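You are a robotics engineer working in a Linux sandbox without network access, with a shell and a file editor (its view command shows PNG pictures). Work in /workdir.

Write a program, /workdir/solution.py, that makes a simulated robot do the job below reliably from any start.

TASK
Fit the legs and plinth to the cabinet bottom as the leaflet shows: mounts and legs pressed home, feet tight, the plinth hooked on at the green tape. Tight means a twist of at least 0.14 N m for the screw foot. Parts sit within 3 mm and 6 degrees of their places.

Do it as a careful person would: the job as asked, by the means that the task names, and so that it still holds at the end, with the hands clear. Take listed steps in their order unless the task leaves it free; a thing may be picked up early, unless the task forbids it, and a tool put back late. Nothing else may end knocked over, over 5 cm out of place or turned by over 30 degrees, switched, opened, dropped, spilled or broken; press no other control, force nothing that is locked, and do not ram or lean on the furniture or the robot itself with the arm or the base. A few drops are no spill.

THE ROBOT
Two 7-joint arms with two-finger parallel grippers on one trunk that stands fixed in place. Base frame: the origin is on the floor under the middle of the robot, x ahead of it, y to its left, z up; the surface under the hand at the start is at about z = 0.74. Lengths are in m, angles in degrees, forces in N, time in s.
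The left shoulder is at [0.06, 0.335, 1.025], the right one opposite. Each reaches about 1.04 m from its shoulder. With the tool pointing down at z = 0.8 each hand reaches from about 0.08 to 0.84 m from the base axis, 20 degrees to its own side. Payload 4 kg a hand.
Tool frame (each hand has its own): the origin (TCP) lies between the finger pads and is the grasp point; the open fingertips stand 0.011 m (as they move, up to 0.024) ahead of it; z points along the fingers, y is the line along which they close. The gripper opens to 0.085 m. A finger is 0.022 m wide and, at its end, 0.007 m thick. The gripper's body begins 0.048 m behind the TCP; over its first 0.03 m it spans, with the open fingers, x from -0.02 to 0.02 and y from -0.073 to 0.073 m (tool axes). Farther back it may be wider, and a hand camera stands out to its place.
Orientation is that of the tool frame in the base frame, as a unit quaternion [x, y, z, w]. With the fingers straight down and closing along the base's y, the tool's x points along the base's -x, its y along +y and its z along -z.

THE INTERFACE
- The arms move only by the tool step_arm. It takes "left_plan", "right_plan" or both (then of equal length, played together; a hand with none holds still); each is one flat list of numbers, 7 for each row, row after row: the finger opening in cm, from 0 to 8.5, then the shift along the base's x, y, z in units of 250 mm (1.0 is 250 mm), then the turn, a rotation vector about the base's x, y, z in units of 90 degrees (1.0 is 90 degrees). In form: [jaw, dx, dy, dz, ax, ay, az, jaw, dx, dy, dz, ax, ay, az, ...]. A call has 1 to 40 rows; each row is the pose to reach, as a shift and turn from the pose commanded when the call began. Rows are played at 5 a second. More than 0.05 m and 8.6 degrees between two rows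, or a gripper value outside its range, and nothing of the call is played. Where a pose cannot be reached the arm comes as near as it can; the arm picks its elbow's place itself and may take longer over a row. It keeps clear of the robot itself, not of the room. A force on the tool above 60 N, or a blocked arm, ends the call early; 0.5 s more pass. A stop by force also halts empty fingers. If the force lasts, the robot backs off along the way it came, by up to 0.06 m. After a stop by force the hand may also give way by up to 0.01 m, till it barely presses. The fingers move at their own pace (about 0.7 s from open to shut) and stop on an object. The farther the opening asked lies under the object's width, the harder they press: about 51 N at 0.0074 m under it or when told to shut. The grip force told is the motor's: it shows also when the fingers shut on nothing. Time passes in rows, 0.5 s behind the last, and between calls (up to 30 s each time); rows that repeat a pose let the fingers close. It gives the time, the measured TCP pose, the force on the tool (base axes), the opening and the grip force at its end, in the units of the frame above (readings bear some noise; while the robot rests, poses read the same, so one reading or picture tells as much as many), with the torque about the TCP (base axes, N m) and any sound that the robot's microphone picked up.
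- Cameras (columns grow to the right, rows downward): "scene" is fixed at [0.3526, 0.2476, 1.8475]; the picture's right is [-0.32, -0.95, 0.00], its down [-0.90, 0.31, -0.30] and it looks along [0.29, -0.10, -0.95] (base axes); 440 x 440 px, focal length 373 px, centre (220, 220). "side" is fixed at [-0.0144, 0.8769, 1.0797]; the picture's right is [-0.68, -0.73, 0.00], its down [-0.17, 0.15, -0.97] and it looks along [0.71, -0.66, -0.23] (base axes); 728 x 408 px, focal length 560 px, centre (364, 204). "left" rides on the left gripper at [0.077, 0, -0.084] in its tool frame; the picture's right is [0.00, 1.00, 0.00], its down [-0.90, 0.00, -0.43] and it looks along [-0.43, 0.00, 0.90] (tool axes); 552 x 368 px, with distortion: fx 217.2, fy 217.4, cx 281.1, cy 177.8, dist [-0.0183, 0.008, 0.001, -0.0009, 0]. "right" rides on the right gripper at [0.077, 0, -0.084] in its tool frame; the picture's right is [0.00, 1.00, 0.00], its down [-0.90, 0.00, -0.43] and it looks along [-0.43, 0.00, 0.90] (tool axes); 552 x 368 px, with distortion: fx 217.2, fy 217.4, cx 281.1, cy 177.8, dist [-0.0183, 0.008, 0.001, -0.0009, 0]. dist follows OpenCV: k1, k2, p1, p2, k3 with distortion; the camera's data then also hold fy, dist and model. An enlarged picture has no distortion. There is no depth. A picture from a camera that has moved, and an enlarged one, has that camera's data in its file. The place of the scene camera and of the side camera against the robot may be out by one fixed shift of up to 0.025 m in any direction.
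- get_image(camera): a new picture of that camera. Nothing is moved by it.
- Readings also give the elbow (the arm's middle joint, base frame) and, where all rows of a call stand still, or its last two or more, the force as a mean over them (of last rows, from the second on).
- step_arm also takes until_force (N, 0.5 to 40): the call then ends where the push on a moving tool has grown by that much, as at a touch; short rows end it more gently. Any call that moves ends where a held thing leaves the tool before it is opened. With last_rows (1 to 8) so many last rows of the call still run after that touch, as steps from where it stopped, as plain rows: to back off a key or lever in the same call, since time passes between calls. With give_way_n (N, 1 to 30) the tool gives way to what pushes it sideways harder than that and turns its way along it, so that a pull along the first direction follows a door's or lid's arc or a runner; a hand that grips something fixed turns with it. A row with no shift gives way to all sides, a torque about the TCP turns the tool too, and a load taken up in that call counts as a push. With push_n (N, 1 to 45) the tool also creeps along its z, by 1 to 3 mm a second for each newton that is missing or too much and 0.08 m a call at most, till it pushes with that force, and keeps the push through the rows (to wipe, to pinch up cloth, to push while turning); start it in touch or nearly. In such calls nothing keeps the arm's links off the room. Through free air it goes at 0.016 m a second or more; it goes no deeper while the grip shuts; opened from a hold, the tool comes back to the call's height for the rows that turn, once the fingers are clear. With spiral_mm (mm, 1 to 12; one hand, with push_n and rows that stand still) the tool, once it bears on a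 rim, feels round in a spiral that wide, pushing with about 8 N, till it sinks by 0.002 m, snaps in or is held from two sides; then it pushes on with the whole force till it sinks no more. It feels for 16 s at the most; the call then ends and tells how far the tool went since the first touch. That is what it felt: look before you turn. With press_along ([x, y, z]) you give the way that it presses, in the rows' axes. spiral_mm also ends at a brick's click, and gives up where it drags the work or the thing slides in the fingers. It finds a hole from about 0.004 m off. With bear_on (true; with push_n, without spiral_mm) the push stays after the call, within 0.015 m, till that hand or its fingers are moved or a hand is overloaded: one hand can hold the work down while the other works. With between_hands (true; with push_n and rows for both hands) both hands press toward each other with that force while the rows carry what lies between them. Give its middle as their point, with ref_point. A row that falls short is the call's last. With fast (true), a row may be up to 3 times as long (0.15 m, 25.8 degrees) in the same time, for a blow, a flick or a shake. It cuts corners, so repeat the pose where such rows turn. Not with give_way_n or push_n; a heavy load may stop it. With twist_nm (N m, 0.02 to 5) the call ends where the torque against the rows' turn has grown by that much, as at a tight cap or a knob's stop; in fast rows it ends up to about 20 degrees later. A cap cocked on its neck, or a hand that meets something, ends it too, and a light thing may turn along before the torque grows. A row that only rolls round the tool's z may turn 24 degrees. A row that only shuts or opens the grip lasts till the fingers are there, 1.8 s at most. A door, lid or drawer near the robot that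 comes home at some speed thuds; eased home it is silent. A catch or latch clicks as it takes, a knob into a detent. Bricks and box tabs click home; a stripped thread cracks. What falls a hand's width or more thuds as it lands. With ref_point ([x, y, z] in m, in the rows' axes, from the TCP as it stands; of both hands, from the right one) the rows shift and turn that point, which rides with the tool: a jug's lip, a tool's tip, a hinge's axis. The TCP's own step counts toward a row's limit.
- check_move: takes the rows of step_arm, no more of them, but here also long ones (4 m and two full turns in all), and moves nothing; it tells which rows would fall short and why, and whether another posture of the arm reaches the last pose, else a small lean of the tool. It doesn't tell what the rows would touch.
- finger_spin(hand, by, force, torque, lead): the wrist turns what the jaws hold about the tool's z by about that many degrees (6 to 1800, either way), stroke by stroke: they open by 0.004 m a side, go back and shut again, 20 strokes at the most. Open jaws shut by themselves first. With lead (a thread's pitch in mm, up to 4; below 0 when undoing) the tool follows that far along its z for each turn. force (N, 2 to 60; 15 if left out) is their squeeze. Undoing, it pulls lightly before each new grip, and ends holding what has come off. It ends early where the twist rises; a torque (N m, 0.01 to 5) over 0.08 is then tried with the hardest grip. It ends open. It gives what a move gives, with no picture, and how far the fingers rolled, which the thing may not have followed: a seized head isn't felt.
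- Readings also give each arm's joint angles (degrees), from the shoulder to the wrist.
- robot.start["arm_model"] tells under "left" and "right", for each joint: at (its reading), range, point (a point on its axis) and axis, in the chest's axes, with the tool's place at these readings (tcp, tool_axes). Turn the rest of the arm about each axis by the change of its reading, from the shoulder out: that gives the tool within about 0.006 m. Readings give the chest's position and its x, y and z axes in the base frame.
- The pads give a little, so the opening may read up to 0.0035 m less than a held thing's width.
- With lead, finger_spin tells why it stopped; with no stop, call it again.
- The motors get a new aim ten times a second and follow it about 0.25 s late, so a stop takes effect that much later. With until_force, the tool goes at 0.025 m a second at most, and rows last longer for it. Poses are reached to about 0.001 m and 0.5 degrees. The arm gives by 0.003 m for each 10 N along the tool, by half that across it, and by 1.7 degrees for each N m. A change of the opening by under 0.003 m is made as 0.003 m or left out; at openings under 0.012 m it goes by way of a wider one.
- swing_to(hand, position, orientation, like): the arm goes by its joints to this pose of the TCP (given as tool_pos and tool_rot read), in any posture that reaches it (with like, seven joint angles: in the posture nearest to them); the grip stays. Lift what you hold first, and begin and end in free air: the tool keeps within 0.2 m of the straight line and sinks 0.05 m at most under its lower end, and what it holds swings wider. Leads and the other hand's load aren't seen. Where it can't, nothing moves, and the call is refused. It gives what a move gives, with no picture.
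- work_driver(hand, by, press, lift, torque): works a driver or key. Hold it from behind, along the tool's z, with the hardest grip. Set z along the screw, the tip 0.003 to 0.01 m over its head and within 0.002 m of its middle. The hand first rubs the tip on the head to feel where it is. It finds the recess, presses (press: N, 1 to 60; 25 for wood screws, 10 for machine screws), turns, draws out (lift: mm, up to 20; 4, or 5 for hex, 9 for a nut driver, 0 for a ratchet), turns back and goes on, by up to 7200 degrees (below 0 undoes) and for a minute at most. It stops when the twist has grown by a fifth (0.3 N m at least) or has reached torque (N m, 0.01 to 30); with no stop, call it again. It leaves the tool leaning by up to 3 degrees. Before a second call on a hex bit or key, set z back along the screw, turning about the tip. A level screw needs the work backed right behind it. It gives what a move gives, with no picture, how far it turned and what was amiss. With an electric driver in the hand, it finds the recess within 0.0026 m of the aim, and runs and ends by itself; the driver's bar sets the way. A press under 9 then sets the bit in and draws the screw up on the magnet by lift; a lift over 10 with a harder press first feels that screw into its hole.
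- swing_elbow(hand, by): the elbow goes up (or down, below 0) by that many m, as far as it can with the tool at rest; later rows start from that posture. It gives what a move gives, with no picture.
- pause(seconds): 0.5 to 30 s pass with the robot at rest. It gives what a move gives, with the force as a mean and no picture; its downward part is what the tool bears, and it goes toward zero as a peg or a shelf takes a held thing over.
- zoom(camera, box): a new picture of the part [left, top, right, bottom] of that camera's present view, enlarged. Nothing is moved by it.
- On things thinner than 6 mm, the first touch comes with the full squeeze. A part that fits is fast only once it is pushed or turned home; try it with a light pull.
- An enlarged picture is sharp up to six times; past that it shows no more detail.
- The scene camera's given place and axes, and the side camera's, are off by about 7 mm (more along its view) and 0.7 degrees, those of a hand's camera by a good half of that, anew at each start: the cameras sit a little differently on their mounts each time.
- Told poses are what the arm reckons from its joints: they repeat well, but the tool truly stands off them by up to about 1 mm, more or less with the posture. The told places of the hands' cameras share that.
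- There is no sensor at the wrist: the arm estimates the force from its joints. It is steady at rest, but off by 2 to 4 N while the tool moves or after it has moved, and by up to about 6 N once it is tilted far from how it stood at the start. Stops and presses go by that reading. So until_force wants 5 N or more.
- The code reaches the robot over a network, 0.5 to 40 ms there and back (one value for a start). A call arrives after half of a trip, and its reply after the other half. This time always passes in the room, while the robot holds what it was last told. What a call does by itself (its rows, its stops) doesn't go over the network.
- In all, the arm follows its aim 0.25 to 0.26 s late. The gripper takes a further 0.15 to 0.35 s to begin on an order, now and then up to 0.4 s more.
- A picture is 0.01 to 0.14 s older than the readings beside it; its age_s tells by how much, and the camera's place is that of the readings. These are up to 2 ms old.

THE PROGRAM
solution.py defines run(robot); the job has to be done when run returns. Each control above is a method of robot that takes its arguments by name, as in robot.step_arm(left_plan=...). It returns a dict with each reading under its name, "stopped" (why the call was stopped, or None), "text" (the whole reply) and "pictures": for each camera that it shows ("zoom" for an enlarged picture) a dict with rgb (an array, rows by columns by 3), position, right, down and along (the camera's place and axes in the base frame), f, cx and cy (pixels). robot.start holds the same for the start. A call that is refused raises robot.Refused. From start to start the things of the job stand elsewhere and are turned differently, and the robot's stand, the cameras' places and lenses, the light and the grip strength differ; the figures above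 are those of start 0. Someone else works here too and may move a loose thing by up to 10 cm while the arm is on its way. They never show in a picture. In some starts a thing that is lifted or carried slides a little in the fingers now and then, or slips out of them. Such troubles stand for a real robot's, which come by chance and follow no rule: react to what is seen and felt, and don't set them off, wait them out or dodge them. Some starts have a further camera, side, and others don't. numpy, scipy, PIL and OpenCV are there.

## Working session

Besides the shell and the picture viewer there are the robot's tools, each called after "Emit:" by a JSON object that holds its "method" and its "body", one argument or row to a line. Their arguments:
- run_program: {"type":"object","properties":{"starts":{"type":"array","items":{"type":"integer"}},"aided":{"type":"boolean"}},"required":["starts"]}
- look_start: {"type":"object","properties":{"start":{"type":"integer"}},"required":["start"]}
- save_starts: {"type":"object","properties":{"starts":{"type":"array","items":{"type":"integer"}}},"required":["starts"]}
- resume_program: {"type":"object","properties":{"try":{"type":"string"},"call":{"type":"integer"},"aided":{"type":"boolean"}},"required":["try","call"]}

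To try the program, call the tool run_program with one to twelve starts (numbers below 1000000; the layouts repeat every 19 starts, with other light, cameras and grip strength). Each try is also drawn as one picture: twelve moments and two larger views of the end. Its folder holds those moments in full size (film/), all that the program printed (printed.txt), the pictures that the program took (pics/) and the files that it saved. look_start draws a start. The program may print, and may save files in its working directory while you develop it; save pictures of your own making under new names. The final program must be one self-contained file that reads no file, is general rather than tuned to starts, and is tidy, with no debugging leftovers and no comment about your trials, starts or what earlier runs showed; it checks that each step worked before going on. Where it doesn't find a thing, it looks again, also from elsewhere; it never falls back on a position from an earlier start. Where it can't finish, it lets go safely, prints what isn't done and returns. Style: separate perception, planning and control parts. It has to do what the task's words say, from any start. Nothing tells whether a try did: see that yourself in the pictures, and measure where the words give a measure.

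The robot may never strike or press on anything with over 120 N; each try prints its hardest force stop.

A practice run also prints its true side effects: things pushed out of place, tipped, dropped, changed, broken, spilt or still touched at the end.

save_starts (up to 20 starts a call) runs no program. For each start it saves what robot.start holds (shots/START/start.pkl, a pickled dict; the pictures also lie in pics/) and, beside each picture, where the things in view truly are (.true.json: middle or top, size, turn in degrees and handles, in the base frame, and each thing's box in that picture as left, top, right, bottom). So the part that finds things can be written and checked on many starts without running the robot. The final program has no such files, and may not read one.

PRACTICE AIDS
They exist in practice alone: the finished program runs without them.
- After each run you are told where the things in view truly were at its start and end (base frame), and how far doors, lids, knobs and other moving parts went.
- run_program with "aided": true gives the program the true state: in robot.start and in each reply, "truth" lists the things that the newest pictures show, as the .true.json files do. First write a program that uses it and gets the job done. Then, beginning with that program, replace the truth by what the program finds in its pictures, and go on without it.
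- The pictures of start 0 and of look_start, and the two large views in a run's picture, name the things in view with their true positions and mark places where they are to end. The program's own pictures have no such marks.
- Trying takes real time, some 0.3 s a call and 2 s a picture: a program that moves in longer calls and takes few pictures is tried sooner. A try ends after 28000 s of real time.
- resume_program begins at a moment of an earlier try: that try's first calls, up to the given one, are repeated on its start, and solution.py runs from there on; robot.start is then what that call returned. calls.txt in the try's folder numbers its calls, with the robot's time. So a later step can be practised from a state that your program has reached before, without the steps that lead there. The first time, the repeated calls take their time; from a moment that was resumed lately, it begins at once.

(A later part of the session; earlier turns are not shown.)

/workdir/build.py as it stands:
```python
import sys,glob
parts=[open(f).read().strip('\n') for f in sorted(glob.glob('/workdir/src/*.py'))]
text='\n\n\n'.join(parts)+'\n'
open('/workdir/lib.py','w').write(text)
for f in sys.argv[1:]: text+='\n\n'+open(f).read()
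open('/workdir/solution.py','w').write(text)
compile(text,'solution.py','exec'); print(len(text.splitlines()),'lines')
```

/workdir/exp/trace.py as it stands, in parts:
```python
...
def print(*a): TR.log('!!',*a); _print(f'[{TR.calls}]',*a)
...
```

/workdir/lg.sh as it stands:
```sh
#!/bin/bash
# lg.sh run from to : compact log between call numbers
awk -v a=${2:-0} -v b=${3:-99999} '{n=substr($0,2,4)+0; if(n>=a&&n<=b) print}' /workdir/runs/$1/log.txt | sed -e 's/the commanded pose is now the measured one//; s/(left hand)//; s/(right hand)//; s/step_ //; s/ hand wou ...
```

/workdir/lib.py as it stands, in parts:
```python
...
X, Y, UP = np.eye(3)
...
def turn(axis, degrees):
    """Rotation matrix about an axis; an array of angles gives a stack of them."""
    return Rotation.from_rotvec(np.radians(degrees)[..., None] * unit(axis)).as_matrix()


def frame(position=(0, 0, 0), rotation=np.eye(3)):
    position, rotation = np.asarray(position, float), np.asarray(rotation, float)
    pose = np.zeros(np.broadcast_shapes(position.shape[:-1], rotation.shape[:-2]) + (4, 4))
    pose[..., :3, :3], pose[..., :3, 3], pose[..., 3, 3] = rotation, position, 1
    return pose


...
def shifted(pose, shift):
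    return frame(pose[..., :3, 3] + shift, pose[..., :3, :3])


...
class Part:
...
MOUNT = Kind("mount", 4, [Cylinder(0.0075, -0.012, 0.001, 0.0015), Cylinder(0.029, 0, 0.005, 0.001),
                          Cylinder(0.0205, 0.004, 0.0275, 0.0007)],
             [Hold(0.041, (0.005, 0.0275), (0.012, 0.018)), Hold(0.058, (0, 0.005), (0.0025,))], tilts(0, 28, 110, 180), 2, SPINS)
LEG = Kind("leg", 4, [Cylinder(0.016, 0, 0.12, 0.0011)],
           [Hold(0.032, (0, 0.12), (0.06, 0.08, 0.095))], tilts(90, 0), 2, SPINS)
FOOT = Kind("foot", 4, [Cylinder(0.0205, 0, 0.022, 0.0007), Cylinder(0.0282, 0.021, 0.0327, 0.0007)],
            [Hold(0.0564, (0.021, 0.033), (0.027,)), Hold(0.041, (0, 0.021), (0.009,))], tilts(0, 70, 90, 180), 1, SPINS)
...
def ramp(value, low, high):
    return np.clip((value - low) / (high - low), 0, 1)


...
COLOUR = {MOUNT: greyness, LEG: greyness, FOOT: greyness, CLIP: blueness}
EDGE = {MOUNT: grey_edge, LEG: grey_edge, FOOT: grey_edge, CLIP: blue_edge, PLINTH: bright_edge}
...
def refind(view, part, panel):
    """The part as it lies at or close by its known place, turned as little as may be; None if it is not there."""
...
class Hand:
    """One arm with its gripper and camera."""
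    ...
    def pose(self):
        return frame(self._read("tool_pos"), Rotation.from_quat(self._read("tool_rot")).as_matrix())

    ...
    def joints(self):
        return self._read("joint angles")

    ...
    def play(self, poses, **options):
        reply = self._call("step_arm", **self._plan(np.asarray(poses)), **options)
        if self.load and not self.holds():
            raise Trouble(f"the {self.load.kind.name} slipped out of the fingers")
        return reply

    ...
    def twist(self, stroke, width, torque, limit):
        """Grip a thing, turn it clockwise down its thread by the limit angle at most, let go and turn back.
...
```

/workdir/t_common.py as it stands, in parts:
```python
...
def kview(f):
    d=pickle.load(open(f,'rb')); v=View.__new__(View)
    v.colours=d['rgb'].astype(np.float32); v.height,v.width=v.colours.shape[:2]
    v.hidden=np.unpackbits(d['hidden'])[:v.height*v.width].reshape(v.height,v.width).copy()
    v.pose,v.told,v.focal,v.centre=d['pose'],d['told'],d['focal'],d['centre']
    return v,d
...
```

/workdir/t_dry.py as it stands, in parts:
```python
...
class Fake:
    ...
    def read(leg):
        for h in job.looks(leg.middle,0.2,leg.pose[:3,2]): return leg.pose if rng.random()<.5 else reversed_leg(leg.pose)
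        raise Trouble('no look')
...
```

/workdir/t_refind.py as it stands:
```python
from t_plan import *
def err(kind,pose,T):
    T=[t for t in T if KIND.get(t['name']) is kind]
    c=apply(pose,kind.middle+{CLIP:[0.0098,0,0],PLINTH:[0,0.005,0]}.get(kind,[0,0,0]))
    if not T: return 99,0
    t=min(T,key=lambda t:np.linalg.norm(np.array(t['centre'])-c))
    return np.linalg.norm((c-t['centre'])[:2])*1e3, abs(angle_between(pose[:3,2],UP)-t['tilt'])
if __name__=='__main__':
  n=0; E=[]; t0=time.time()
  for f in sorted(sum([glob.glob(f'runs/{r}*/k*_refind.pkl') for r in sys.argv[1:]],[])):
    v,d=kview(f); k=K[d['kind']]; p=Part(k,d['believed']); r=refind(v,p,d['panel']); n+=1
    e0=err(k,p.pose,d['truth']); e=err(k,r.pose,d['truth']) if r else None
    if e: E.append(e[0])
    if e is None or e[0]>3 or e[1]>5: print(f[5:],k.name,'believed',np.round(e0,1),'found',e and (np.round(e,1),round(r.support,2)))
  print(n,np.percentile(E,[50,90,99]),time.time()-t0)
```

```bash
cd /workdir && awk '$1>=690 && $1<=760' runs/029_start88/joints.txt | sed -e 's/  */ /g' -e 's/step_arm //' -e 's/[a-z]* joints allow.*0\]//' | awk '{print}' | sed -E 's/\[[-0-9., ]+\] 0\.0/0.0/' | cut -c1-170; W=200 ./lg.sh 029_start88 669 767
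```

```text
690 1068.7 r 16 [565.9 2.8 977.2] [0.576, 0.817, 0.001, 0.0] 0.073 [-0.4, -0.3, -2.8] [0.14, 0.09, 0.02] 
691 1069.8 r 3 [565.9 2.7 975.9] [0.474, 0.88, -0.002, 0.001] 0.073 [0.8, -2.1, -1.2] [0.34, 0.18, 0.13] 
693 1070.6 r 1 [565.3 2.7 957.9] [0.473, 0.881, 0.0, -0.001] 0.073 [-2.1, 0.8, -1.8] [0.04, -0.17, 0.04] 
694 1073.3 r 11 [565.8 1.8 905.5] [0.474, 0.88, 0.0, -0.002] 0.073 [0.3, -0.1, -0.3] [-0.04, 0.11, 0.07] 
695 1075.1 r 1 [565.6 2. 906.6] [0.473, 0.881, 0.002, 0.002] 0.0547 [-0.3, 0.3, -0.9] [-0.03, 0.06, 0.0] 
696 1078.8 r 16 [564.9 3.2 904.8] [1.0, 0.026, -0.002, -0.001] 0.0547 [-3.1, 1.0, -0.7] [0.02, 0.3, 0.07] 
697 1080.0 r 1 [566.2 2.7 905.3] [1.0, 0.026, 0.003, -0.001] 0.0723 [-1.5, 0.3, -1.4] [0.01, -0.13, 0.02] 
698 1083.7 r 16 [565.8 2.2 905.5] [0.474, 0.88, -0.003, 0.003] 0.0723 [0.6, -0.8, -0.4] [0.22, 0.18, 0.13] 
699 1085.4 r 1 [565.5 2.6 906. ] [0.474, 0.88, -0.002, 0.003] 0.0557 [1.6, -0.3, 0.3] [0.2, 0.22, 0.1] 
700 1089.1 r 16 [564.3 3.3 905.1] [1.0, 0.028, -0.001, -0.002] 0.0557 [-2.1, 0.0, 1.5] [0.3, 0.39, 0.0] 
701 1090.2 r 1 [565. 1.7 904. ] [1.0, 0.028, 0.003, -0.002] 0.073 [0.1, -0.2, -0.6] [0.13, 0.2, -0.01] 
702 1093.9 r 16 [566. 2.4 905.2] [0.474, 0.88, 0.001, 0.004] 0.073 [-0.5, -0.3, 0.6] [0.17, 0.04, 0.14] 
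703 1095.8 r 1 [565.7 2.9 905.5] [0.473, 0.881, 0.001, 0.004] 0.0557 [-1.0, -1.1, 0.7] [0.27, -0.04, 0.09] 
704 1099.5 r 16 [564.4 2.8 904.3] [1.0, 0.025, -0.001, 0.001] 0.0557 [-3.3, 3.3, 0.4] [-0.38, -0.03, 0.11] 
705 1100.6 r 1 [565.3 1.9 903.2] [1.0, 0.029, 0.0, -0.003] 0.073 [-1.8, -1.2, -2.2] [0.26, -0.15, 0.09] 
706 1104.5 r 16 [565.8 2.6 903.6] [0.476, 0.88, 0.001, 0.0] 0.073 [0.0, 1.1, 0.1] [0.02, 0.14, 0.0] 
707 1106.4 r 1 [565.8 2.6 904.1] [0.476, 0.88, 0.001, 0.0] 0.0547 [-0.5, 1.4, 0.4] [-0.04, 0.06, -0.02] 
708 1112.1 r 16 [564.6 3.3 903. ] [1.0, 0.03, -0.001, 0.0] 0.0547 [-2.0, 0.9, 1.2] [0.09, 0.24, 0.06] 
709 1113.2 r 1 [565.7 2.1 901.8] [1.0, 0.03, -0.001, 0.0] 0.0723 [-0.2, -0.7, -0.4] [0.26, 0.17, 0.06] 
710 1116.9 r 16 [566.1 2.2 903.6] [0.476, 0.879, 0.002, 0.0] 0.0723 [-0.5, -0.5, -1.2] [0.2, 0.07, 0.05] 
711 1118.6 r 1 [565.6 3. 903.7] [0.476, 0.879, 0.002, 0.0] 0.0557 [-0.3, -0.7, 1.2] [0.13, 0.15, 0.04] 
712 1122.3 r 16 [564.9 3.3 902.7] [1.0, 0.032, 0.0, 0.001] 0.0557 [-3.9, 0.6, 2.0] [-0.07, -0.18, 0.09] 
713 1123.9 r 1 [564.8 3.4 902.7] [1.0, 0.032, 0.0, 0.002] 0.073 [-2.0, 0.5, -1.9] [0.02, -0.21, 0.06] 
714 1127.8 r 16 [566.9 1.6 900.6] [0.477, 0.879, -0.001, -0.002] 0.073 [-1.1, -2.0, -1.1] [0.38, -0.05, 0.05] 
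715 1129.5 r 1 [566.7 1.5 900.9] [0.477, 0.879, 0.0, -0.001] 0.0557 [-1.4, -2.1, -1.0] [0.38, -0.04, 0.05] 
716 1133.3 r 16 [563.1 3.2 899.8] [1.0, 0.027, -0.002, -0.001] 0.0557 [-2.1, -1.0, 0.0] [0.18, 0.17, 0.01] 
717 1134.4 r 1 [565.3 2.4 900.6] [1.0, 0.03, -0.001, -0.001] 0.073 [-0.6, 0.0, -1.4] [0.11, 0.05, 0.02] 
718 1138.1 r 16 [565.5 2.1 900.3] [0.474, 0.88, -0.001, -0.001] 0.073 [0.0, 0.5, -1.5] [-0.08, 0.08, 0.07] 
719 1139.7 r 1 [566. 2.1 900.6] [0.474, 0.88, -0.001, -0.001] 0.0547 [0.0, 0.8, -1.7] [-0.09, 0.07, 0.08] 
720 1143.8 r 16 [564. 3.3 899.2] [1.0, 0.028, -0.001, -0.003] 0.0547 [-1.5, 1.0, -1.6] [0.36, 0.39, 0.06] 
721 1144.9 r 1 [565.3 2.4 899.5] [1.0, 0.028, -0.001, 0.002] 0.0723 [-0.2, -1.9, -0.4] [0.32, 0.07, 0.08] 
722 1148.6 r 16 [565.7 1.8 898.8] [0.476, 0.88, -0.002, -0.001] 0.0723 [-1.0, -0.2, -0.3] [0.11, -0.02, 0.08] 
723 1150.5 r 1 [565.9 2. 899.2] [0.476, 0.879, -0.003, -0.002] 0.0557 [-0.4, -0.2, 0.0] [0.07, 0.03, 0.09] 
724 1154.2 r 16 [565.1 3.3 898.2] [1.0, 0.03, 0.001, -0.004] 0.0557 [-0.5, 0.0, -0.5] [0.56, 0.29, 0.06] 
725 1155.3 r 1 [565.7 2.4 899.3] [1.0, 0.031, 0.001, 0.001] 0.073 [-0.8, -0.7, -0.8] [0.16, -0.07, 0.04] 
726 1159.0 r 16 [565.7 2.1 898.6] [0.475, 0.88, 0.0, 0.001] 0.073 [-1.5, 0.2, -2.9] [0.09, -0.08, -0.01] 
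727 1160.8 r 1 [565.9 3.4 898.9] [0.476, 0.88, 0.0, 0.001] 0.0557 [1.8, 1.4, -1.6] [0.2, 0.07, -0.01] 
728 1172.4 r 40 [566.3 3. 898.3] [0.954, 0.301, 0.002, -0.002] 0.0557 [-0.3, 0.5, -0.7] [0.21, -0.07, -0.08]  stopped in row 36 (right hand): the torque grew by the amoun
729 1173.5 r 1 [566.3 3. 898.3] [0.954, 0.301, 0.002, -0.002] 0.073 [-0.8, -0.5, -0.8] [0.22, 0.01, 0.06] 
730 1176.6 r 12 [565.6 2.7 898.4] [0.472, 0.881, 0.002, -0.001] 0.073 [-0.4, -0.4, -2.0] [0.15, -0.07, -0.03] 
731 1178.4 r 1 [565.7 2.9 898.6] [0.472, 0.881, 0.001, -0.002] 0.0557 [-0.6, -0.2, 0.4] [0.09, -0.08, -0.03] 
732 1179.4 r 18 [565.8 2.9 898.6] [0.494, 0.87, 0.001, -0.002] 0.0557 [-0.8, 0.9, 0.3] [0.04, -0.06, -0.1]  stopped in row 3 (right hand): the torque grew by the amount a
733 1180.7 r 1 [565.8 2.8 898.5] [0.49, 0.872, 0.001, -0.002] 0.073 [-1.4, 0.3, -0.4] [-0.05, -0.08, 0.08] 
734 1181.4 r 1 [565.4 2.1 897.5] [0.477, 0.879, -0.003, 0.0] 0.073 [-0.4, 0.0, -2.0] [0.1, 0.07, 0.0] 
735 1183.2 r 1 [565.7 2.8 898.3] [0.477, 0.879, -0.003, 0.0] 0.0557 [0.2, -0.1, -1.7] [0.08, 0.05, 0.0] 
736 1184.2 r 17 [565.8 2.6 898.3] [0.493, 0.87, -0.003, -0.001] 0.0557 [1.0, 1.1, -0.5] [0.1, 0.26, -0.11]  stopped in row 3 (right hand): the torque grew by the amount a
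737 1185.3 r 1 [565.7 2.6 898.2] [0.489, 0.872, -0.003, 0.0] 0.073 [0.4, -0.3, -1.1] [0.13, 0.14, 0.08] 
738 1186.0 r 1 [565.3 2.5 898.5] [0.474, 0.88, 0.002, 0.001] 0.073 [0.2, -0.7, -1.2] [0.24, 0.17, 0.16] 
739 1187.8 r 1 [565.7 2.8 898.5] [0.474, 0.88, 0.002, 0.001] 0.055 [0.9, -0.4, -0.5] [0.21, 0.18, 0.11] 
740 1189.0 r 16 [566. 2.7 898.5] [0.511, 0.859, 0.002, 0.0] 0.055 [-0.3, 0.2, -0.1] [0.25, -0.02, -0.04]  stopped in row 3 (right hand): the torque grew by the amount ask
741 1190.3 r 1 [566. 2.7 898.5] [0.508, 0.862, 0.001, 0.001] 0.0723 [0.3, -0.7, -0.3] [0.22, 0.06, 0.09] 
742 1191.0 r 1 [565.8 2. 897.4] [0.473, 0.881, 0.002, 0.0] 0.0723 [1.0, 0.0, 0.8] [0.06, 0.23, 0.08] 
743 1192.8 r 1 [566. 2.3 897.7] [0.473, 0.881, 0.002, 0.0] 0.055 [1.8, 0.7, 1.4] [-0.02, 0.37, 0.08] 
744 1193.8 r 14 [565.6 2.5 897.7] [0.489, 0.872, 0.001, 0.001] 0.0547 [0.1, -0.3, 0.4] [0.12, 0.27, 0.05]  stopped in row 3 (right hand): the torque grew by the amount as
745 1194.9 r 1 [565.6 2.5 897.7] [0.485, 0.875, 0.001, 0.0] 0.0723 [0.2, -0.8, 0.0] [0.14, 0.18, 0.07] 
746 1195.6 r 1 [565.6 2.4 897.8] [0.477, 0.879, 0.001, 0.0] 0.0723 [0.7, -1.4, -0.5] [0.23, 0.26, 0.07] 
747 1197.4 r 1 [565.6 2.4 898. ] [0.476, 0.879, 0.001, 0.001] 0.055 [0.6, -1.3, -0.3] [0.22, 0.25, 0.07] 
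748 1198.3 r 13 [565.6 2.4 898. ] [0.48, 0.877, 0.001, 0.0] 0.055 [0.0, -0.6, -0.6] [0.18, 0.23, 0.15]  stopped in row 2 (right hand): the torque grew by the amount asked
749 1199.6 r 1 [565.6 2.4 898. ] [0.48, 0.877, 0.001, 0.0] 0.0723 [0.1, -0.7, -0.6] [0.17, 0.2, 0.1] 
750 1200.3 r 1 [565.6 2.4 898.1] [0.476, 0.879, 0.001, 0.0] 0.0723 [0.6, -0.6, 0.2] [0.16, 0.28, 0.08] 
751 1202.7 r 1 [565.9 2.3 898.3] [0.476, 0.879, 0.001, 0.0] 0.055 [0.5, -0.5, 0.1] [0.15, 0.28, 0.08] 
752 1203.6 r 13 [565.8 2.5 898.3] [0.48, 0.877, 0.001, 0.0] 0.055 [-0.2, 0.6, 0.1] [0.12, 0.15, 0.04]  stopped in row 2 (right hand): the torque grew by the amount asked;
753 1204.7 r 1 [565.8 2.4 898.3] [0.48, 0.877, 0.001, 0.0] 0.0723 [0.0, 0.3, -0.2] [0.07, 0.14, 0.03] 
754 1205.4 r 1 [565.5 2.5 897.6] [0.474, 0.88, 0.001, 0.001] 0.0723 [0.4, 0.2, 0.0] [0.07, 0.17, 0.1] 
755 1207.2 r 1 [565.6 2.6 898.8] [0.473, 0.881, 0.002, 0.001] 0.055 [0.7, 0.3, 2.3] [0.04, 0.25, 0.07] 
756 1208.1 r 6 [565.7 2.5 898.7] [0.479, 0.878, 0.0, 0.001] 0.055 [-0.2, -0.2, 0.3] [0.14, 0.09, 0.03]  stopped in row 2 (right hand): the torque grew by the amount asked
757 1209.4 r 1 [565.7 2.5 898.7] [0.479, 0.878, 0.0, 0.001] 0.0723 [-0.1, -0.4, -0.1] [0.14, 0.13, 0.05] 
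758 1210.2 r 1 [565.7 2.3 897.6] [0.475, 0.88, 0.0, 0.001] 0.0723 [0.3, -0.3, -0.8] [0.15, 0.11, 0.14] 
759 1211.8 r 6 [565. 3. 967.6] [0.475, 0.88, 0.0, 0.001] 0.0723 [0.9, -1.2, -1.8] [0.31, 0.19, 0.14] 
[ 669 1037.3] survey panel err [ 0.1 0.6 -0.3] yaw -1.91/-2.0 loose p f f missing [0, 0, 0, 0, 0] leaflet True rack True
[ 669 1037.3] plan foot [ 542.9 -206.9 756.1] R cost 0.0 lean 0 w 0.0564 final True cpu 0.3
[ 674 1045.8] refind foot sup 0.99 moved [ 0.8 0.1 -0.3] err [ 0.7 0.3 -0.2] tilt 0.0/0 yaw -19.4/-81.0
[ 682 1058.0] held foot shift [-0.1 -0.4 -0.2] turn [-0. 0. -0.] err [-0. 0.4 -0.8] tilt 0.1/0 yaw 157.5/157.0 | before err [ 0.1 0. -1. ] tilt 0.1/0 yaw 157.8/157.0
[ 683 1058.0] sight 0 True [ 1. 0.2 -0. ] panel err [ 1. 0.9 -0.3] yaw -1.91/-2.0
[ 692 1069.8] sight 0 True [-0.3 -0.4 -0. ] panel err [ 0.7 0.5 -0.3] yaw -1.91/-2.0
[ 728 1172.4] r {'twist_nm': 0.27} [566.3 3. 898.3] F [-0.3, 0.5, -0.7] M [0.21, -0.07, -0.08] w 0.0557 | in row 36 : the torque grew by the amount asked; | 
[ 730 1176.6] twisted 88.2 of 120 True true 89 total 1068 z 0.88 
[ 732 1179.4] r {'twist_nm': 0.27} [565.8 2.9 898.6] F [-0.8, 0.9, 0.3] M [0.04, -0.06, -0.1] w 0.0557 | in row 3 : the torque grew by the amount asked; | 
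[ 734 1181.4] twisted 2.8 of 31 True true 3 total 1071 z 0.88 
[ 736 1184.2] r {'twist_nm': 0.27} [565.8 2.6 898.3] F [1.0, 1.1, -0.5] M [0.1, 0.26, -0.11] w 0.0557 | in row 3 : the torque grew by the amount asked; | 
[ 738 1186.0] twisted 2.1 of 29 True true 2 total 1073 z 0.88 
[ 740 1189.0] r {'twist_nm': 0.27} [566. 2.7 898.5] F [-0.3, 0.2, -0.1] M [0.25, -0.02, -0.04] w 0.055 | in row 3 : the torque grew by the amount asked; | 
[ 742 1191.0] twisted 4.9 of 27 True true 5 total 1078 z 0.88 
[ 744 1193.8] r {'twist_nm': 0.27} [565.6 2.5 897.7] F [0.1, -0.3, 0.4] M [0.12, 0.27, 0.05] w 0.0547 | in row 3 : the torque grew by the amount asked; | 
[ 746 1195.6] twisted 2.1 of 22 True true 2 total 1080 z 0.88 
[ 748 1198.3] r {'twist_nm': 0.27} [565.6 2.4 898. ] F [0.0, -0.6, -0.6] M [0.18, 0.23, 0.15] w 0.055 | in row 2 : the torque grew by the amount asked; | 
[ 750 1200.3] twisted 0.5 of 20 True true 0 total 1080 z 0.88 
[ 752 1203.6] r {'twist_nm': 0.27} [565.8 2.5 898.3] F [-0.2, 0.6, 0.1] M [0.12, 0.15, 0.04] w 0.055 | in row 2 : the torque grew by the amount asked; | 
[ 754 1205.4] twisted 0.5 of 19 True true -0 total 1080 z 0.88 
[ 756 1208.1] r {'twist_nm': 0.48} [565.7 2.5 898.7] F [-0.2, -0.2, 0.3] M [0.14, 0.09, 0.03] w 0.055 | in row 2 : the torque grew by the amount asked; | 
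[ 758 1210.2] twisted 0.8 of 2 True true -1 total 1079 z 0.88 FIRM
[ 759 1211.8] === foot 2 attempt 0
[ 767 1217.7] survey panel err [-0.2 0.3 -0.3] yaw 16.36/16.0 loose p f missing [0, 0, 0, 0, 0] leaflet True rack True
[ 767 1217.7] plan foot [ 824.8 -213.9 756.1] R cost 0.4 lean 30 w 0.0564 final True cpu 0.3
```

```bash
cd /workdir; W=200 ./lg.sh 018_start12 520 600;  W=200 ./lg.sh 018_start1 270 290
```

```text
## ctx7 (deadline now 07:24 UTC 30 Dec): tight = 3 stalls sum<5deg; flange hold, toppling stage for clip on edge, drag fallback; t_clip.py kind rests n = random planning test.
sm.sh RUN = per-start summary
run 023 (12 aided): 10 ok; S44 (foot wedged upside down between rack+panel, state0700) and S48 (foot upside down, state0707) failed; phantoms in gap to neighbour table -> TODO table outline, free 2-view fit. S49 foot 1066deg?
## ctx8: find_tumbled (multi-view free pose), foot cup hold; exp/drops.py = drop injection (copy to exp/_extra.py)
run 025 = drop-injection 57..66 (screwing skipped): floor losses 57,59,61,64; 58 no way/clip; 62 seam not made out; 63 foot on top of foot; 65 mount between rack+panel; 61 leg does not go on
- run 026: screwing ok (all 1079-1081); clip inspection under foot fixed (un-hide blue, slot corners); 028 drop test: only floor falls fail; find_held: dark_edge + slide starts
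[ 520 816.2] sight 1 True [-0.7 -1.1 -0. ] panel err [ 0.6 -1.3 0.5] yaw -2.39/-2.0
[ 522 820.7] l {'until_force': 7} [730.3 1.5 900.3] F [-0.6, 1.6, -0.4] M [0.41, -0.31, 0.05] w 0.0557 | in row 7 : the force on the tool changed by as much as was asked; the commanded pose now lies o
[ 528 827.6] sight 1 True [-0.8 0. -0. ] panel err [-0.2 -1.3 0.5] yaw -2.39/-2.0
[ 540 860.9] l {'twist_nm': 0.27} [728.3 5.3 903.4] F [-1.4, 0.8, 0.1] M [0.14, 0.14, -0.01] w 0.0547 | in row 13 : the torque grew by the amount asked; | 
[ 540 860.9] twisted 82.4 of 840 True true 82 total 323 z 0.886
[ 568 938.0] l {'twist_nm': 0.27} [726.4 -2.4 898.7] F [0.0, -1.8, 1.1] M [0.19, -0.14, -0.16] w 0.0557 | in row 3 : the torque grew by the amount asked; | 
[ 568 938.0] twisted 6.2 of 40 True true 6 total 1074 z 0.88
[ 572 942.9] l {'twist_nm': 0.27} [726.1 -3. 897.2] F [0.5, -1.1, 0.3] M [0.42, -0.23, -0.01] w 0.0553 | in row 3 : the torque grew by the amount asked; | 
[ 572 942.9] twisted 3.3 of 34 True true 4 total 1078 z 0.88
[ 574 945.8] === foot 3 attempt 0
[ 582 953.6] survey panel err [ 1.1 -0.1 0.5] yaw 22.36/22.0 loose p f f f missing [0, 0, 0, 0, 0] leaflet True rack True
[ 582 953.6] plan foot [ 543.6 -207.4 756.9] L cost 0.1 lean 15 w 0.0564 final True cpu 0.5
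[ 588 967.7] refind foot sup 1.19 moved [-0.7 -0.1 -1.2] err [-0.1 -0.5 -0.3] tilt 0.0/0 yaw 120.6/-81.0
[ 596 980.6] held foot shift [-0.7 0.2 -0. ] turn [-0. 0. 0.] err [ 0.7 -0.4 -0.6] tilt 0.4/0 yaw -78.4/-30.0 | before err [ 1.4 -0.2 -0.5] tilt 0.4/0 yaw -78.4/-30.0
[ 597 980.6] sight 3 True [ 0.3 0.4 -0. ] panel err [1.4 0.3 0.5] yaw 22.36/22.0
[ 276 436.2] held leg shift [-0.1 -0.7 0.3] turn [0. 0. 0.2] err [-0.4 -0.9 -0.4] tilt 90.2/90 yaw 179.8/-110.0 | before err [-0.3 -1.6 -0.1] tilt 90.2/90 yaw -180.0/-110.0
[ 280 442.6] plan leg [670. 368.2 774.5] L cost 1.0 lean 45 w 0.032 final True cpu 0.6
[ 284 446.4] refind leg sup 1.12 moved [-19.3 5.1 -1.1] err [-0.3 -0.7 -0.6] tilt 90.0/90 yaw -174.9/-85.0
[ 288 450.9] refind leg sup 1.11 moved [ 0.3 0.5 -0.4] err [ 0. -0.2 -1. ] tilt 90.0/90 yaw -174.9/-85.0
[ 289 450.9] seam 16.7 err [ 0. -0.2 -1. ] tilt 90.0/90 yaw -174.9/-85.0
[ 290 450.9] seam 1.1 err [ 0. -0.2 -1. ] tilt 90.0/90 yaw 5.1/-85.0
[ 290 450.9] plan leg [651. 373.8 773. ] L cost 1.2 lean 45 w 0.032 final True cpu 0.6
```

```bash
cd /workdir && sed -n '706,710p' runs/029_start88/calls.txt | cut -c1-300; cat > t_st.py <<'E'
import glob,re,numpy as np
for d in sorted(glob.glob('runs/02[369]_*')):
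    try: J=[l.split() for l in open(d+'/joints.txt')]; L=open(d+'/log.txt').read().split('\n')
    except: continue
    # strokes: 16-row calls with width ~0.055 preceded by 1-row grip
    dur=[]
    for a,b in zip(J,J[1:]):
        if b[2]=='step_arm' and b[4]=='16' and a[4]=='1' and re.search(r'\] 0\.05[45]\d* \[',' '.join(b)) and 'stopped' not in ' '.join(b): dur.append(float(b[1])-float(a[1]))
    slides=0
    for l in L:
        m=re.search(r'held \w+ shift \[(.*?)\] turn \[(.*?)\]',l)
        if m and (np.linalg.norm(np.fromstring(m[1],sep=' '))>2.5 or np.linalg.norm(np.fromstring(m[2],sep=' '))>3): slides+=1
    slips=sum('slipped' in l for l in L)
    diffs=[]; 
    for blk in ' \n'.join(L).split('===')[1:]:
        m=re.findall(r'twisted ([\d.]+) of (-?\d+) \w+ true -?\d+ total (\d+)',blk)
        m=[x for x in m if int(x[2])>1000]
        if m: diffs.append(int(m[0][2])-(1080-int(m[0][1])+round(float(m[0][0]))))
    print(d[5:],'strokes',len(dur),'slow',sum(x>4.3 for x in dur),'slides',slides,'slips',slips,'true-hand',diffs)
E
python3 t_st.py 2>/dev/null
```

```text
706 1104.5 s step_arm
707 1106.4 s step_arm
708 1112.1 s step_arm
709 1113.2 s step_arm
710 1116.9 s step_arm
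023_start41 strokes 30 slow 13 slides 1 slips 0 true-hand [-2, 1, -1, -1]
023_start43 strokes 31 slow 9 slides 2 slips 1 true-hand [-2, -1, 0, -2]
023_start44 strokes 22 slow 6 slides 2 slips 1 true-hand [0, 0, 1]
023_start46 strokes 26 slow 11 slides 0 slips 0 true-hand [0, -2, 1, -1]
023_start48 strokes 20 slow 5 slides 0 slips 5 true-hand [1, 0, 1]
023_start49 strokes 32 slow 13 slides 0 slips 0 true-hand [0, -3, 1, -1]
023_start50 strokes 31 slow 6 slides 4 slips 1 true-hand [-1, 1, 1, -1]
023_start51 strokes 27 slow 12 slides 0 slips 0 true-hand [1, -5, 0, 2]
023_start52 strokes 22 slow 8 slides 0 slips 0 true-hand [-3, 2, -1, -1]
023_start54 strokes 32 slow 13 slides 1 slips 1 true-hand [3, 0, 1, -1]
023_start55 strokes 31 slow 13 slides 0 slips 0 true-hand [0, 0, -1, 0]
023_start56 strokes 26 slow 7 slides 0 slips 0 true-hand [-1, -1, -1, -1]
026_start48 strokes 31 slow 15 slides 2 slips 0 true-hand [-2, 0, 1, 0]
026_start49 strokes 31 slow 10 slides 0 slips 0 true-hand [-1, -4, 1, 0]
026_start67 strokes 25 slow 15 slides 1 slips 0 true-hand [1, 0, 0, 1]
026_start68 strokes 31 slow 11 slides 0 slips 2 true-hand [2, 1, 1, 1]
026_start69 strokes 28 slow 13 slides 0 slips 0 true-hand [2, 1, 1, -6]
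026_start70 strokes 30 slow 14 slides 2 slips 1 true-hand [-1, 0, 1, 0]
026_start71 strokes 31 slow 11 slides 1 slips 0 true-hand [0, 1, -1, 1]
026_start72 strokes 27 slow 10 slides 2 slips 0 true-hand [0, -1, -1, 0]
029_start80 strokes 30 slow 7 slides 0 slips 0 true-hand [1, 0, 0, 1]
029_start81 strokes 18 slow 8 slides 1 slips 3 true-hand [1, -9, 0]
029_start82 strokes 28 slow 14 slides 0 slips 0 true-hand [0, 0, 1, 1]
029_start83 strokes 30 slow 6 slides 0 slips 0 true-hand [-1, -1, 1, 0]
029_start84 strokes 28 slow 9 slides 0 slips 0 true-hand [0, 2, 2, 1]
029_start85 strokes 27 slow 8 slides 0 slips 0 true-hand [-1, 0, 0, -1]
029_start86 strokes 32 slow 12 slides 0 slips 0 true-hand [0, 1, 1, 0]
029_start87 strokes 28 slow 12 slides 1 slips 0 true-hand [1, 1, -1]
029_start88 strokes 23 slow 7 slides 0 slips 0 true-hand [1, 0, 20, 0]
029_start89 strokes 31 slow 9 slides 0 slips 0 true-hand [1, 1, 2, 0]
029_start90 strokes 29 slow 6 slides 0 slips 0 true-hand [0, 0, 1, 0]
029_start91 strokes 32 slow 13 slides 0 slips 0 true-hand [0, -1, 1, 1]
```

```bash
cd /workdir && cat > exp/probe.py <<'E'
def run(robot):
    readings=dict(robot.start); log=[]
    def show(tag,r):
        T=r.get('truth') or []
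        P=[t for t in T if 'panel' in t['name']]
        print(tag,r.get('clock'),[(t['centre'],t['yaw']) for t in P],np.round(np.array(r.get('right_tool_pos',[0,0,0]))*1e3,1),r.get('right_wrist_force'),r.get('right_width'))
    r=robot.get_image(camera='scene'); show('begin',{**readings,**r})
    hand=Hand.__new__(Hand); hand.robot,hand.name,hand.readings=robot,'right',readings
    hand.jaw,hand.load,hand.snapped=0.0464,None,False
    f=hand._call
    def g(tool,**k):
        r=f(tool,**k); show(tool,r); return r
    hand._call=g
    foot=frame([0.5657,0.0025,0.9025]); R=hand.pose[:3,:3]
    tools=frame([0,0,0],turn(UP,-7.5*np.arange(17))@R)
    for i in range(2):
        if i==0: hand.grip=lambda w:None
        else: del hand.grip
        a,s=hand.twist(foot@tools,0.0564,0.27,1000); foot=shifted(foot,-a/360*.003*UP)
E
python3 build.py exp/probe.py
```

```text
2240 lines
```

Emit:
{"method": "resume_program", "body": {
  "try": "029_start88",
  "call": 711,
  "aided": true
}}

```text
start 88: the program ran to its end; ended at 1139 s after 9 calls; force stops 0; side effects: none; picture: runs/030_start88/film.png
truly, at the start (base frame, m): cabinet bottom panel middle [0.654, 0.154, 0.749], turned -92.0 degrees; plinth clip middle [0.462, -0.026, 0.747], turned -55.0 degrees; plinth clip middle [0.652, -0.157, 0.747], turned 175.0 degrees; plinth board middle [0.641, -0.298, 0.808], turned -84.0 degrees; leg mount middle [0.489, 0.438, 0.76], turned 104.0 degrees; cabinet leg middle [0.449, 0.523, 0.756], turned 47.0 degrees; screw foot middle [0.509, -0.121, 0.756], turned -109.0 degrees; leg mount middle [0.61, 0.508, 0.76], turned 6.0 degrees; cabinet leg middle [0.566, 0.615, 0.756], turned 30.0 degrees; screw foot middle [0.543, -0.207, 0.756], turned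 -81.0 degrees; leg mount middle [0.713, 0.424, 0.764], turned -91.0 degrees; cabinet leg middle [0.669, 0.633, 0.756], turned 78.0 degrees; screw foot middle [0.729, -0.134, 0.756], turned -87.0 degrees; leg mount middle [0.799, 0.423, 0.764], turned -91.0 degrees; cabinet leg middle [0.846, 0.563, 0.756], turned 163.0 degrees; screw foot middle [0.824, -0.213, 0.756], turned 26.0 degrees
truly, at the end (base frame, m): cabinet bottom panel middle [0.603, 0.176, 0.749], turned -74.0 degrees; plinth clip middle [0.567, -0.006, 0.793], turned -78.0 degrees; plinth clip middle [0.731, 0.043, 0.793], turned -70.0 degrees; plinth board middle [0.641, -0.298, 0.808], turned -84.0 degrees; leg mount middle [0.641, 0.348, 0.766], turned -149.0 degrees; cabinet leg middle [0.641, 0.348, 0.823], turned 121.0 degrees; screw foot middle [0.641, 0.348, 0.88], turned -48.0 degrees; leg mount middle [0.728, 0.051, 0.766], turned -22.0 degrees; cabinet leg middle [0.565, 0.003, 0.823], turned -53.0 degrees; screw foot middle [0.565, 0.003, 0.883], turned 156.0 degrees; leg mount middle [0.565, 0.003, 0.766], turned -120.0 degrees; cabinet leg middle [0.477, 0.301, 0.823], turned 103.0 degrees; screw foot middle [0.728, 0.051, 0.88], turned -56.0 degrees; leg mount middle [0.477, 0.301, 0.766], turned -165.0 degrees; cabinet leg middle [0.728, 0.051, 0.823], turned 122.0 degrees; screw foot middle [0.824, -0.213, 0.756], turned 26.0 degrees
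begin 1118.6 [([0.603, 0.176, 0.749], -74.0)] [565.6   2.8 903.9] [-0.3, -0.7, 1.2] 0.0557
step_arm 1122.4 [([0.603, 0.176, 0.749], -74.0)] [565.    3.2 902.8] [-3.5, 0.3, 2.1] 0.0557
step_arm 1123.9 [([0.603, 0.176, 0.749], -74.0)] [564.8   3.4 902.8] [-1.6, 0.4, -1.5] 0.073
step_arm 1127.6 [([0.603, 0.176, 0.749], -74.0)] [567.    1.  898.9] [-1.3, -2.1, -0.8] 0.073
step_arm 1128.3 [([0.603, 0.176, 0.749], -74.0)] [565.7   3.5 901.7] [-1.5, -0.9, -1.3] 0.073
step_arm 1130.2 [([0.603, 0.176, 0.749], -74.0)] [565.4   3.6 902.2] [-1.2, -0.4, -1.7] 0.0557
step_arm 1133.9 [([0.603, 0.176, 0.749], -74.0)] [565.    2.9 901.1] [-0.3, 1.9, 1.3] 0.0557
step_arm 1135.0 [([0.603, 0.176, 0.749], -74.0)] [566.2   1.9 900.2] [-0.3, -0.2, 0.2] 0.073
step_arm 1138.7 [([0.603, 0.176, 0.749], -74.0)] [565.8   2.6 900.3] [-0.5, 0.0, -2.5] 0.073
```

```bash
cd /workdir && cat > t_dark.py <<'E'
# regression: variants of the grey tests on saved close views
import lib
from t_refind import *
which=sys.argv[1]
old_grey=lib.greyness
def grey2(colour): return np.maximum(old_grey(colour), ramp(colour.mean(axis=-1),36,26))
def setup(new):
    for k in (MOUNT,LEG,FOOT):
        lib.EDGE[k]=lib.dark_edge if new else lib.grey_edge
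        lib.COLOUR[k]=grey2 if new else old_grey
R=[]
files=sorted(glob.glob('runs/02[5689]*/k*_refind.pkl'))
for f in files:
    v,d=kview(f); k=K[d['kind']]
    if k not in (MOUNT,LEG,FOOT): continue
    out=[]
    for new in (0,1):
        setup(new); p=Part(k,d['believed']); r=refind(v,p,d['panel'])
        out.append((*err(k,r.pose,d['truth']),r.support) if r else (np.nan,)*3)
    a,b=out; R.append([*a,*b])
    if np.isnan(a[0])!=np.isnan(b[0]) or abs(a[0]-b[0])>1 or abs(a[1]-b[1])>3: print(f[5:-11],k.name,np.round(err(k,p.pose,d['truth']),1),'old',np.round(a,1),'new',np.round(b,1),flush=True)
R=np.array(R); print(len(R),np.nanpercentile(R,[10,50,90,99],axis=0))
E
OMP_NUM_THREADS=1 nohup python3 t_dark.py refind > /tmp/dark.txt 2>&1 &
```

```text
(no output)
```

Emit:
{"method": "resume_program", "body": {
  "try": "029_start88",
  "call": 703,
  "aided": true
}}

```text
start 88: the program ran to its end; ended at 1118 s after 9 calls; force stops 0; side effects: none; picture: runs/031_start88/film.png
truly, at the start (base frame, m): cabinet bottom panel middle [0.654, 0.154, 0.749], turned -92.0 degrees; plinth clip middle [0.462, -0.026, 0.747], turned -55.0 degrees; plinth clip middle [0.652, -0.157, 0.747], turned 175.0 degrees; plinth board middle [0.641, -0.298, 0.808], turned -84.0 degrees; leg mount middle [0.489, 0.438, 0.76], turned 104.0 degrees; cabinet leg middle [0.449, 0.523, 0.756], turned 47.0 degrees; screw foot middle [0.509, -0.121, 0.756], turned -109.0 degrees; leg mount middle [0.61, 0.508, 0.76], turned 6.0 degrees; cabinet leg middle [0.566, 0.615, 0.756], turned 30.0 degrees; screw foot middle [0.543, -0.207, 0.756], turned -81.0 degrees; leg mount middle [0.713, 0.424, 0.764], turned -91.0 degrees; cabinet leg middle [0.669, 0.633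, 0.756], turned 78.0 degrees; screw foot middle [0.729, -0.134, 0.756], turned -87.0 degrees; leg mount middle [0.799, 0.423, 0.764], turned -91.0 degrees; cabinet leg middle [0.846, 0.563, 0.756], turned 163.0 degrees; screw foot middle [0.824, -0.213, 0.756], turned 26.0 degrees
truly, at the end (base frame, m): cabinet bottom panel middle [0.603, 0.176, 0.749], turned -74.0 degrees; plinth clip middle [0.567, -0.006, 0.793], turned -78.0 degrees; plinth clip middle [0.731, 0.043, 0.793], turned -70.0 degrees; plinth board middle [0.641, -0.298, 0.808], turned -84.0 degrees; leg mount middle [0.641, 0.348, 0.766], turned -149.0 degrees; cabinet leg middle [0.641, 0.348, 0.823], turned 121.0 degrees; screw foot middle [0.641, 0.348, 0.88], turned -48.0 degrees; leg mount middle [0.728, 0.051, 0.766], turned -22.0 degrees; cabinet leg middle [0.565, 0.003, 0.823], turned -53.0 degrees; screw foot middle [0.565, 0.003, 0.885], turned 37.0 degrees; leg mount middle [0.565, 0.003, 0.766], turned -120.0 degrees; cabinet leg middle [0.477, 0.301, 0.823], turned 103.0 degrees; screw foot middle [0.728, 0.051, 0.88], turned -56.0 degrees; leg mount middle [0.477, 0.301, 0.766], turned -165.0 degrees; cabinet leg middle [0.728, 0.051, 0.823], turned 122.0 degrees; screw foot middle [0.824, -0.213, 0.756], turned 26.0 degrees
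begin 1095.8 [([0.603, 0.176, 0.749], -74.0)] [565.7   2.8 905.4] [-1.0, -1.1, 0.7] 0.0557
step_arm 1099.5 [([0.603, 0.176, 0.749], -74.0)] [565.    3.2 904.3] [-3.3, 2.0, 1.7] 0.0557
step_arm 1101.0 [([0.603, 0.176, 0.749], -74.0)] [564.8   3.3 904.4] [-1.1, 1.9, -2.4] 0.073
step_arm 1104.7 [([0.603, 0.176, 0.749], -74.0)] [566.5   1.2 898.6] [-1.0, 0.1, -0.6] 0.073
step_arm 1105.5 [([0.603, 0.176, 0.749], -74.0)] [566.3   3.4 900.5] [-0.7, -1.0, -1.3] 0.073
step_arm 1107.4 [([0.603, 0.176, 0.749], -74.0)] [565.8   2.7 901.1] [-1.3, -0.9, -1.1] 0.0547
step_arm 1112.7 [([0.603, 0.176, 0.749], -74.0)] [564.7   3.7 900. ] [-3.2, -0.7, -0.7] 0.0547
step_arm 1114.0 [([0.603, 0.176, 0.749], -74.0)] [566.    2.5 900.5] [-1.5, -1.1, 0.1] 0.0723
step_arm 1117.7 [([0.603, 0.176, 0.749], -74.0)] [565.9   2.2 900.3] [0.6, -0.1, -1.1] 0.0723
```

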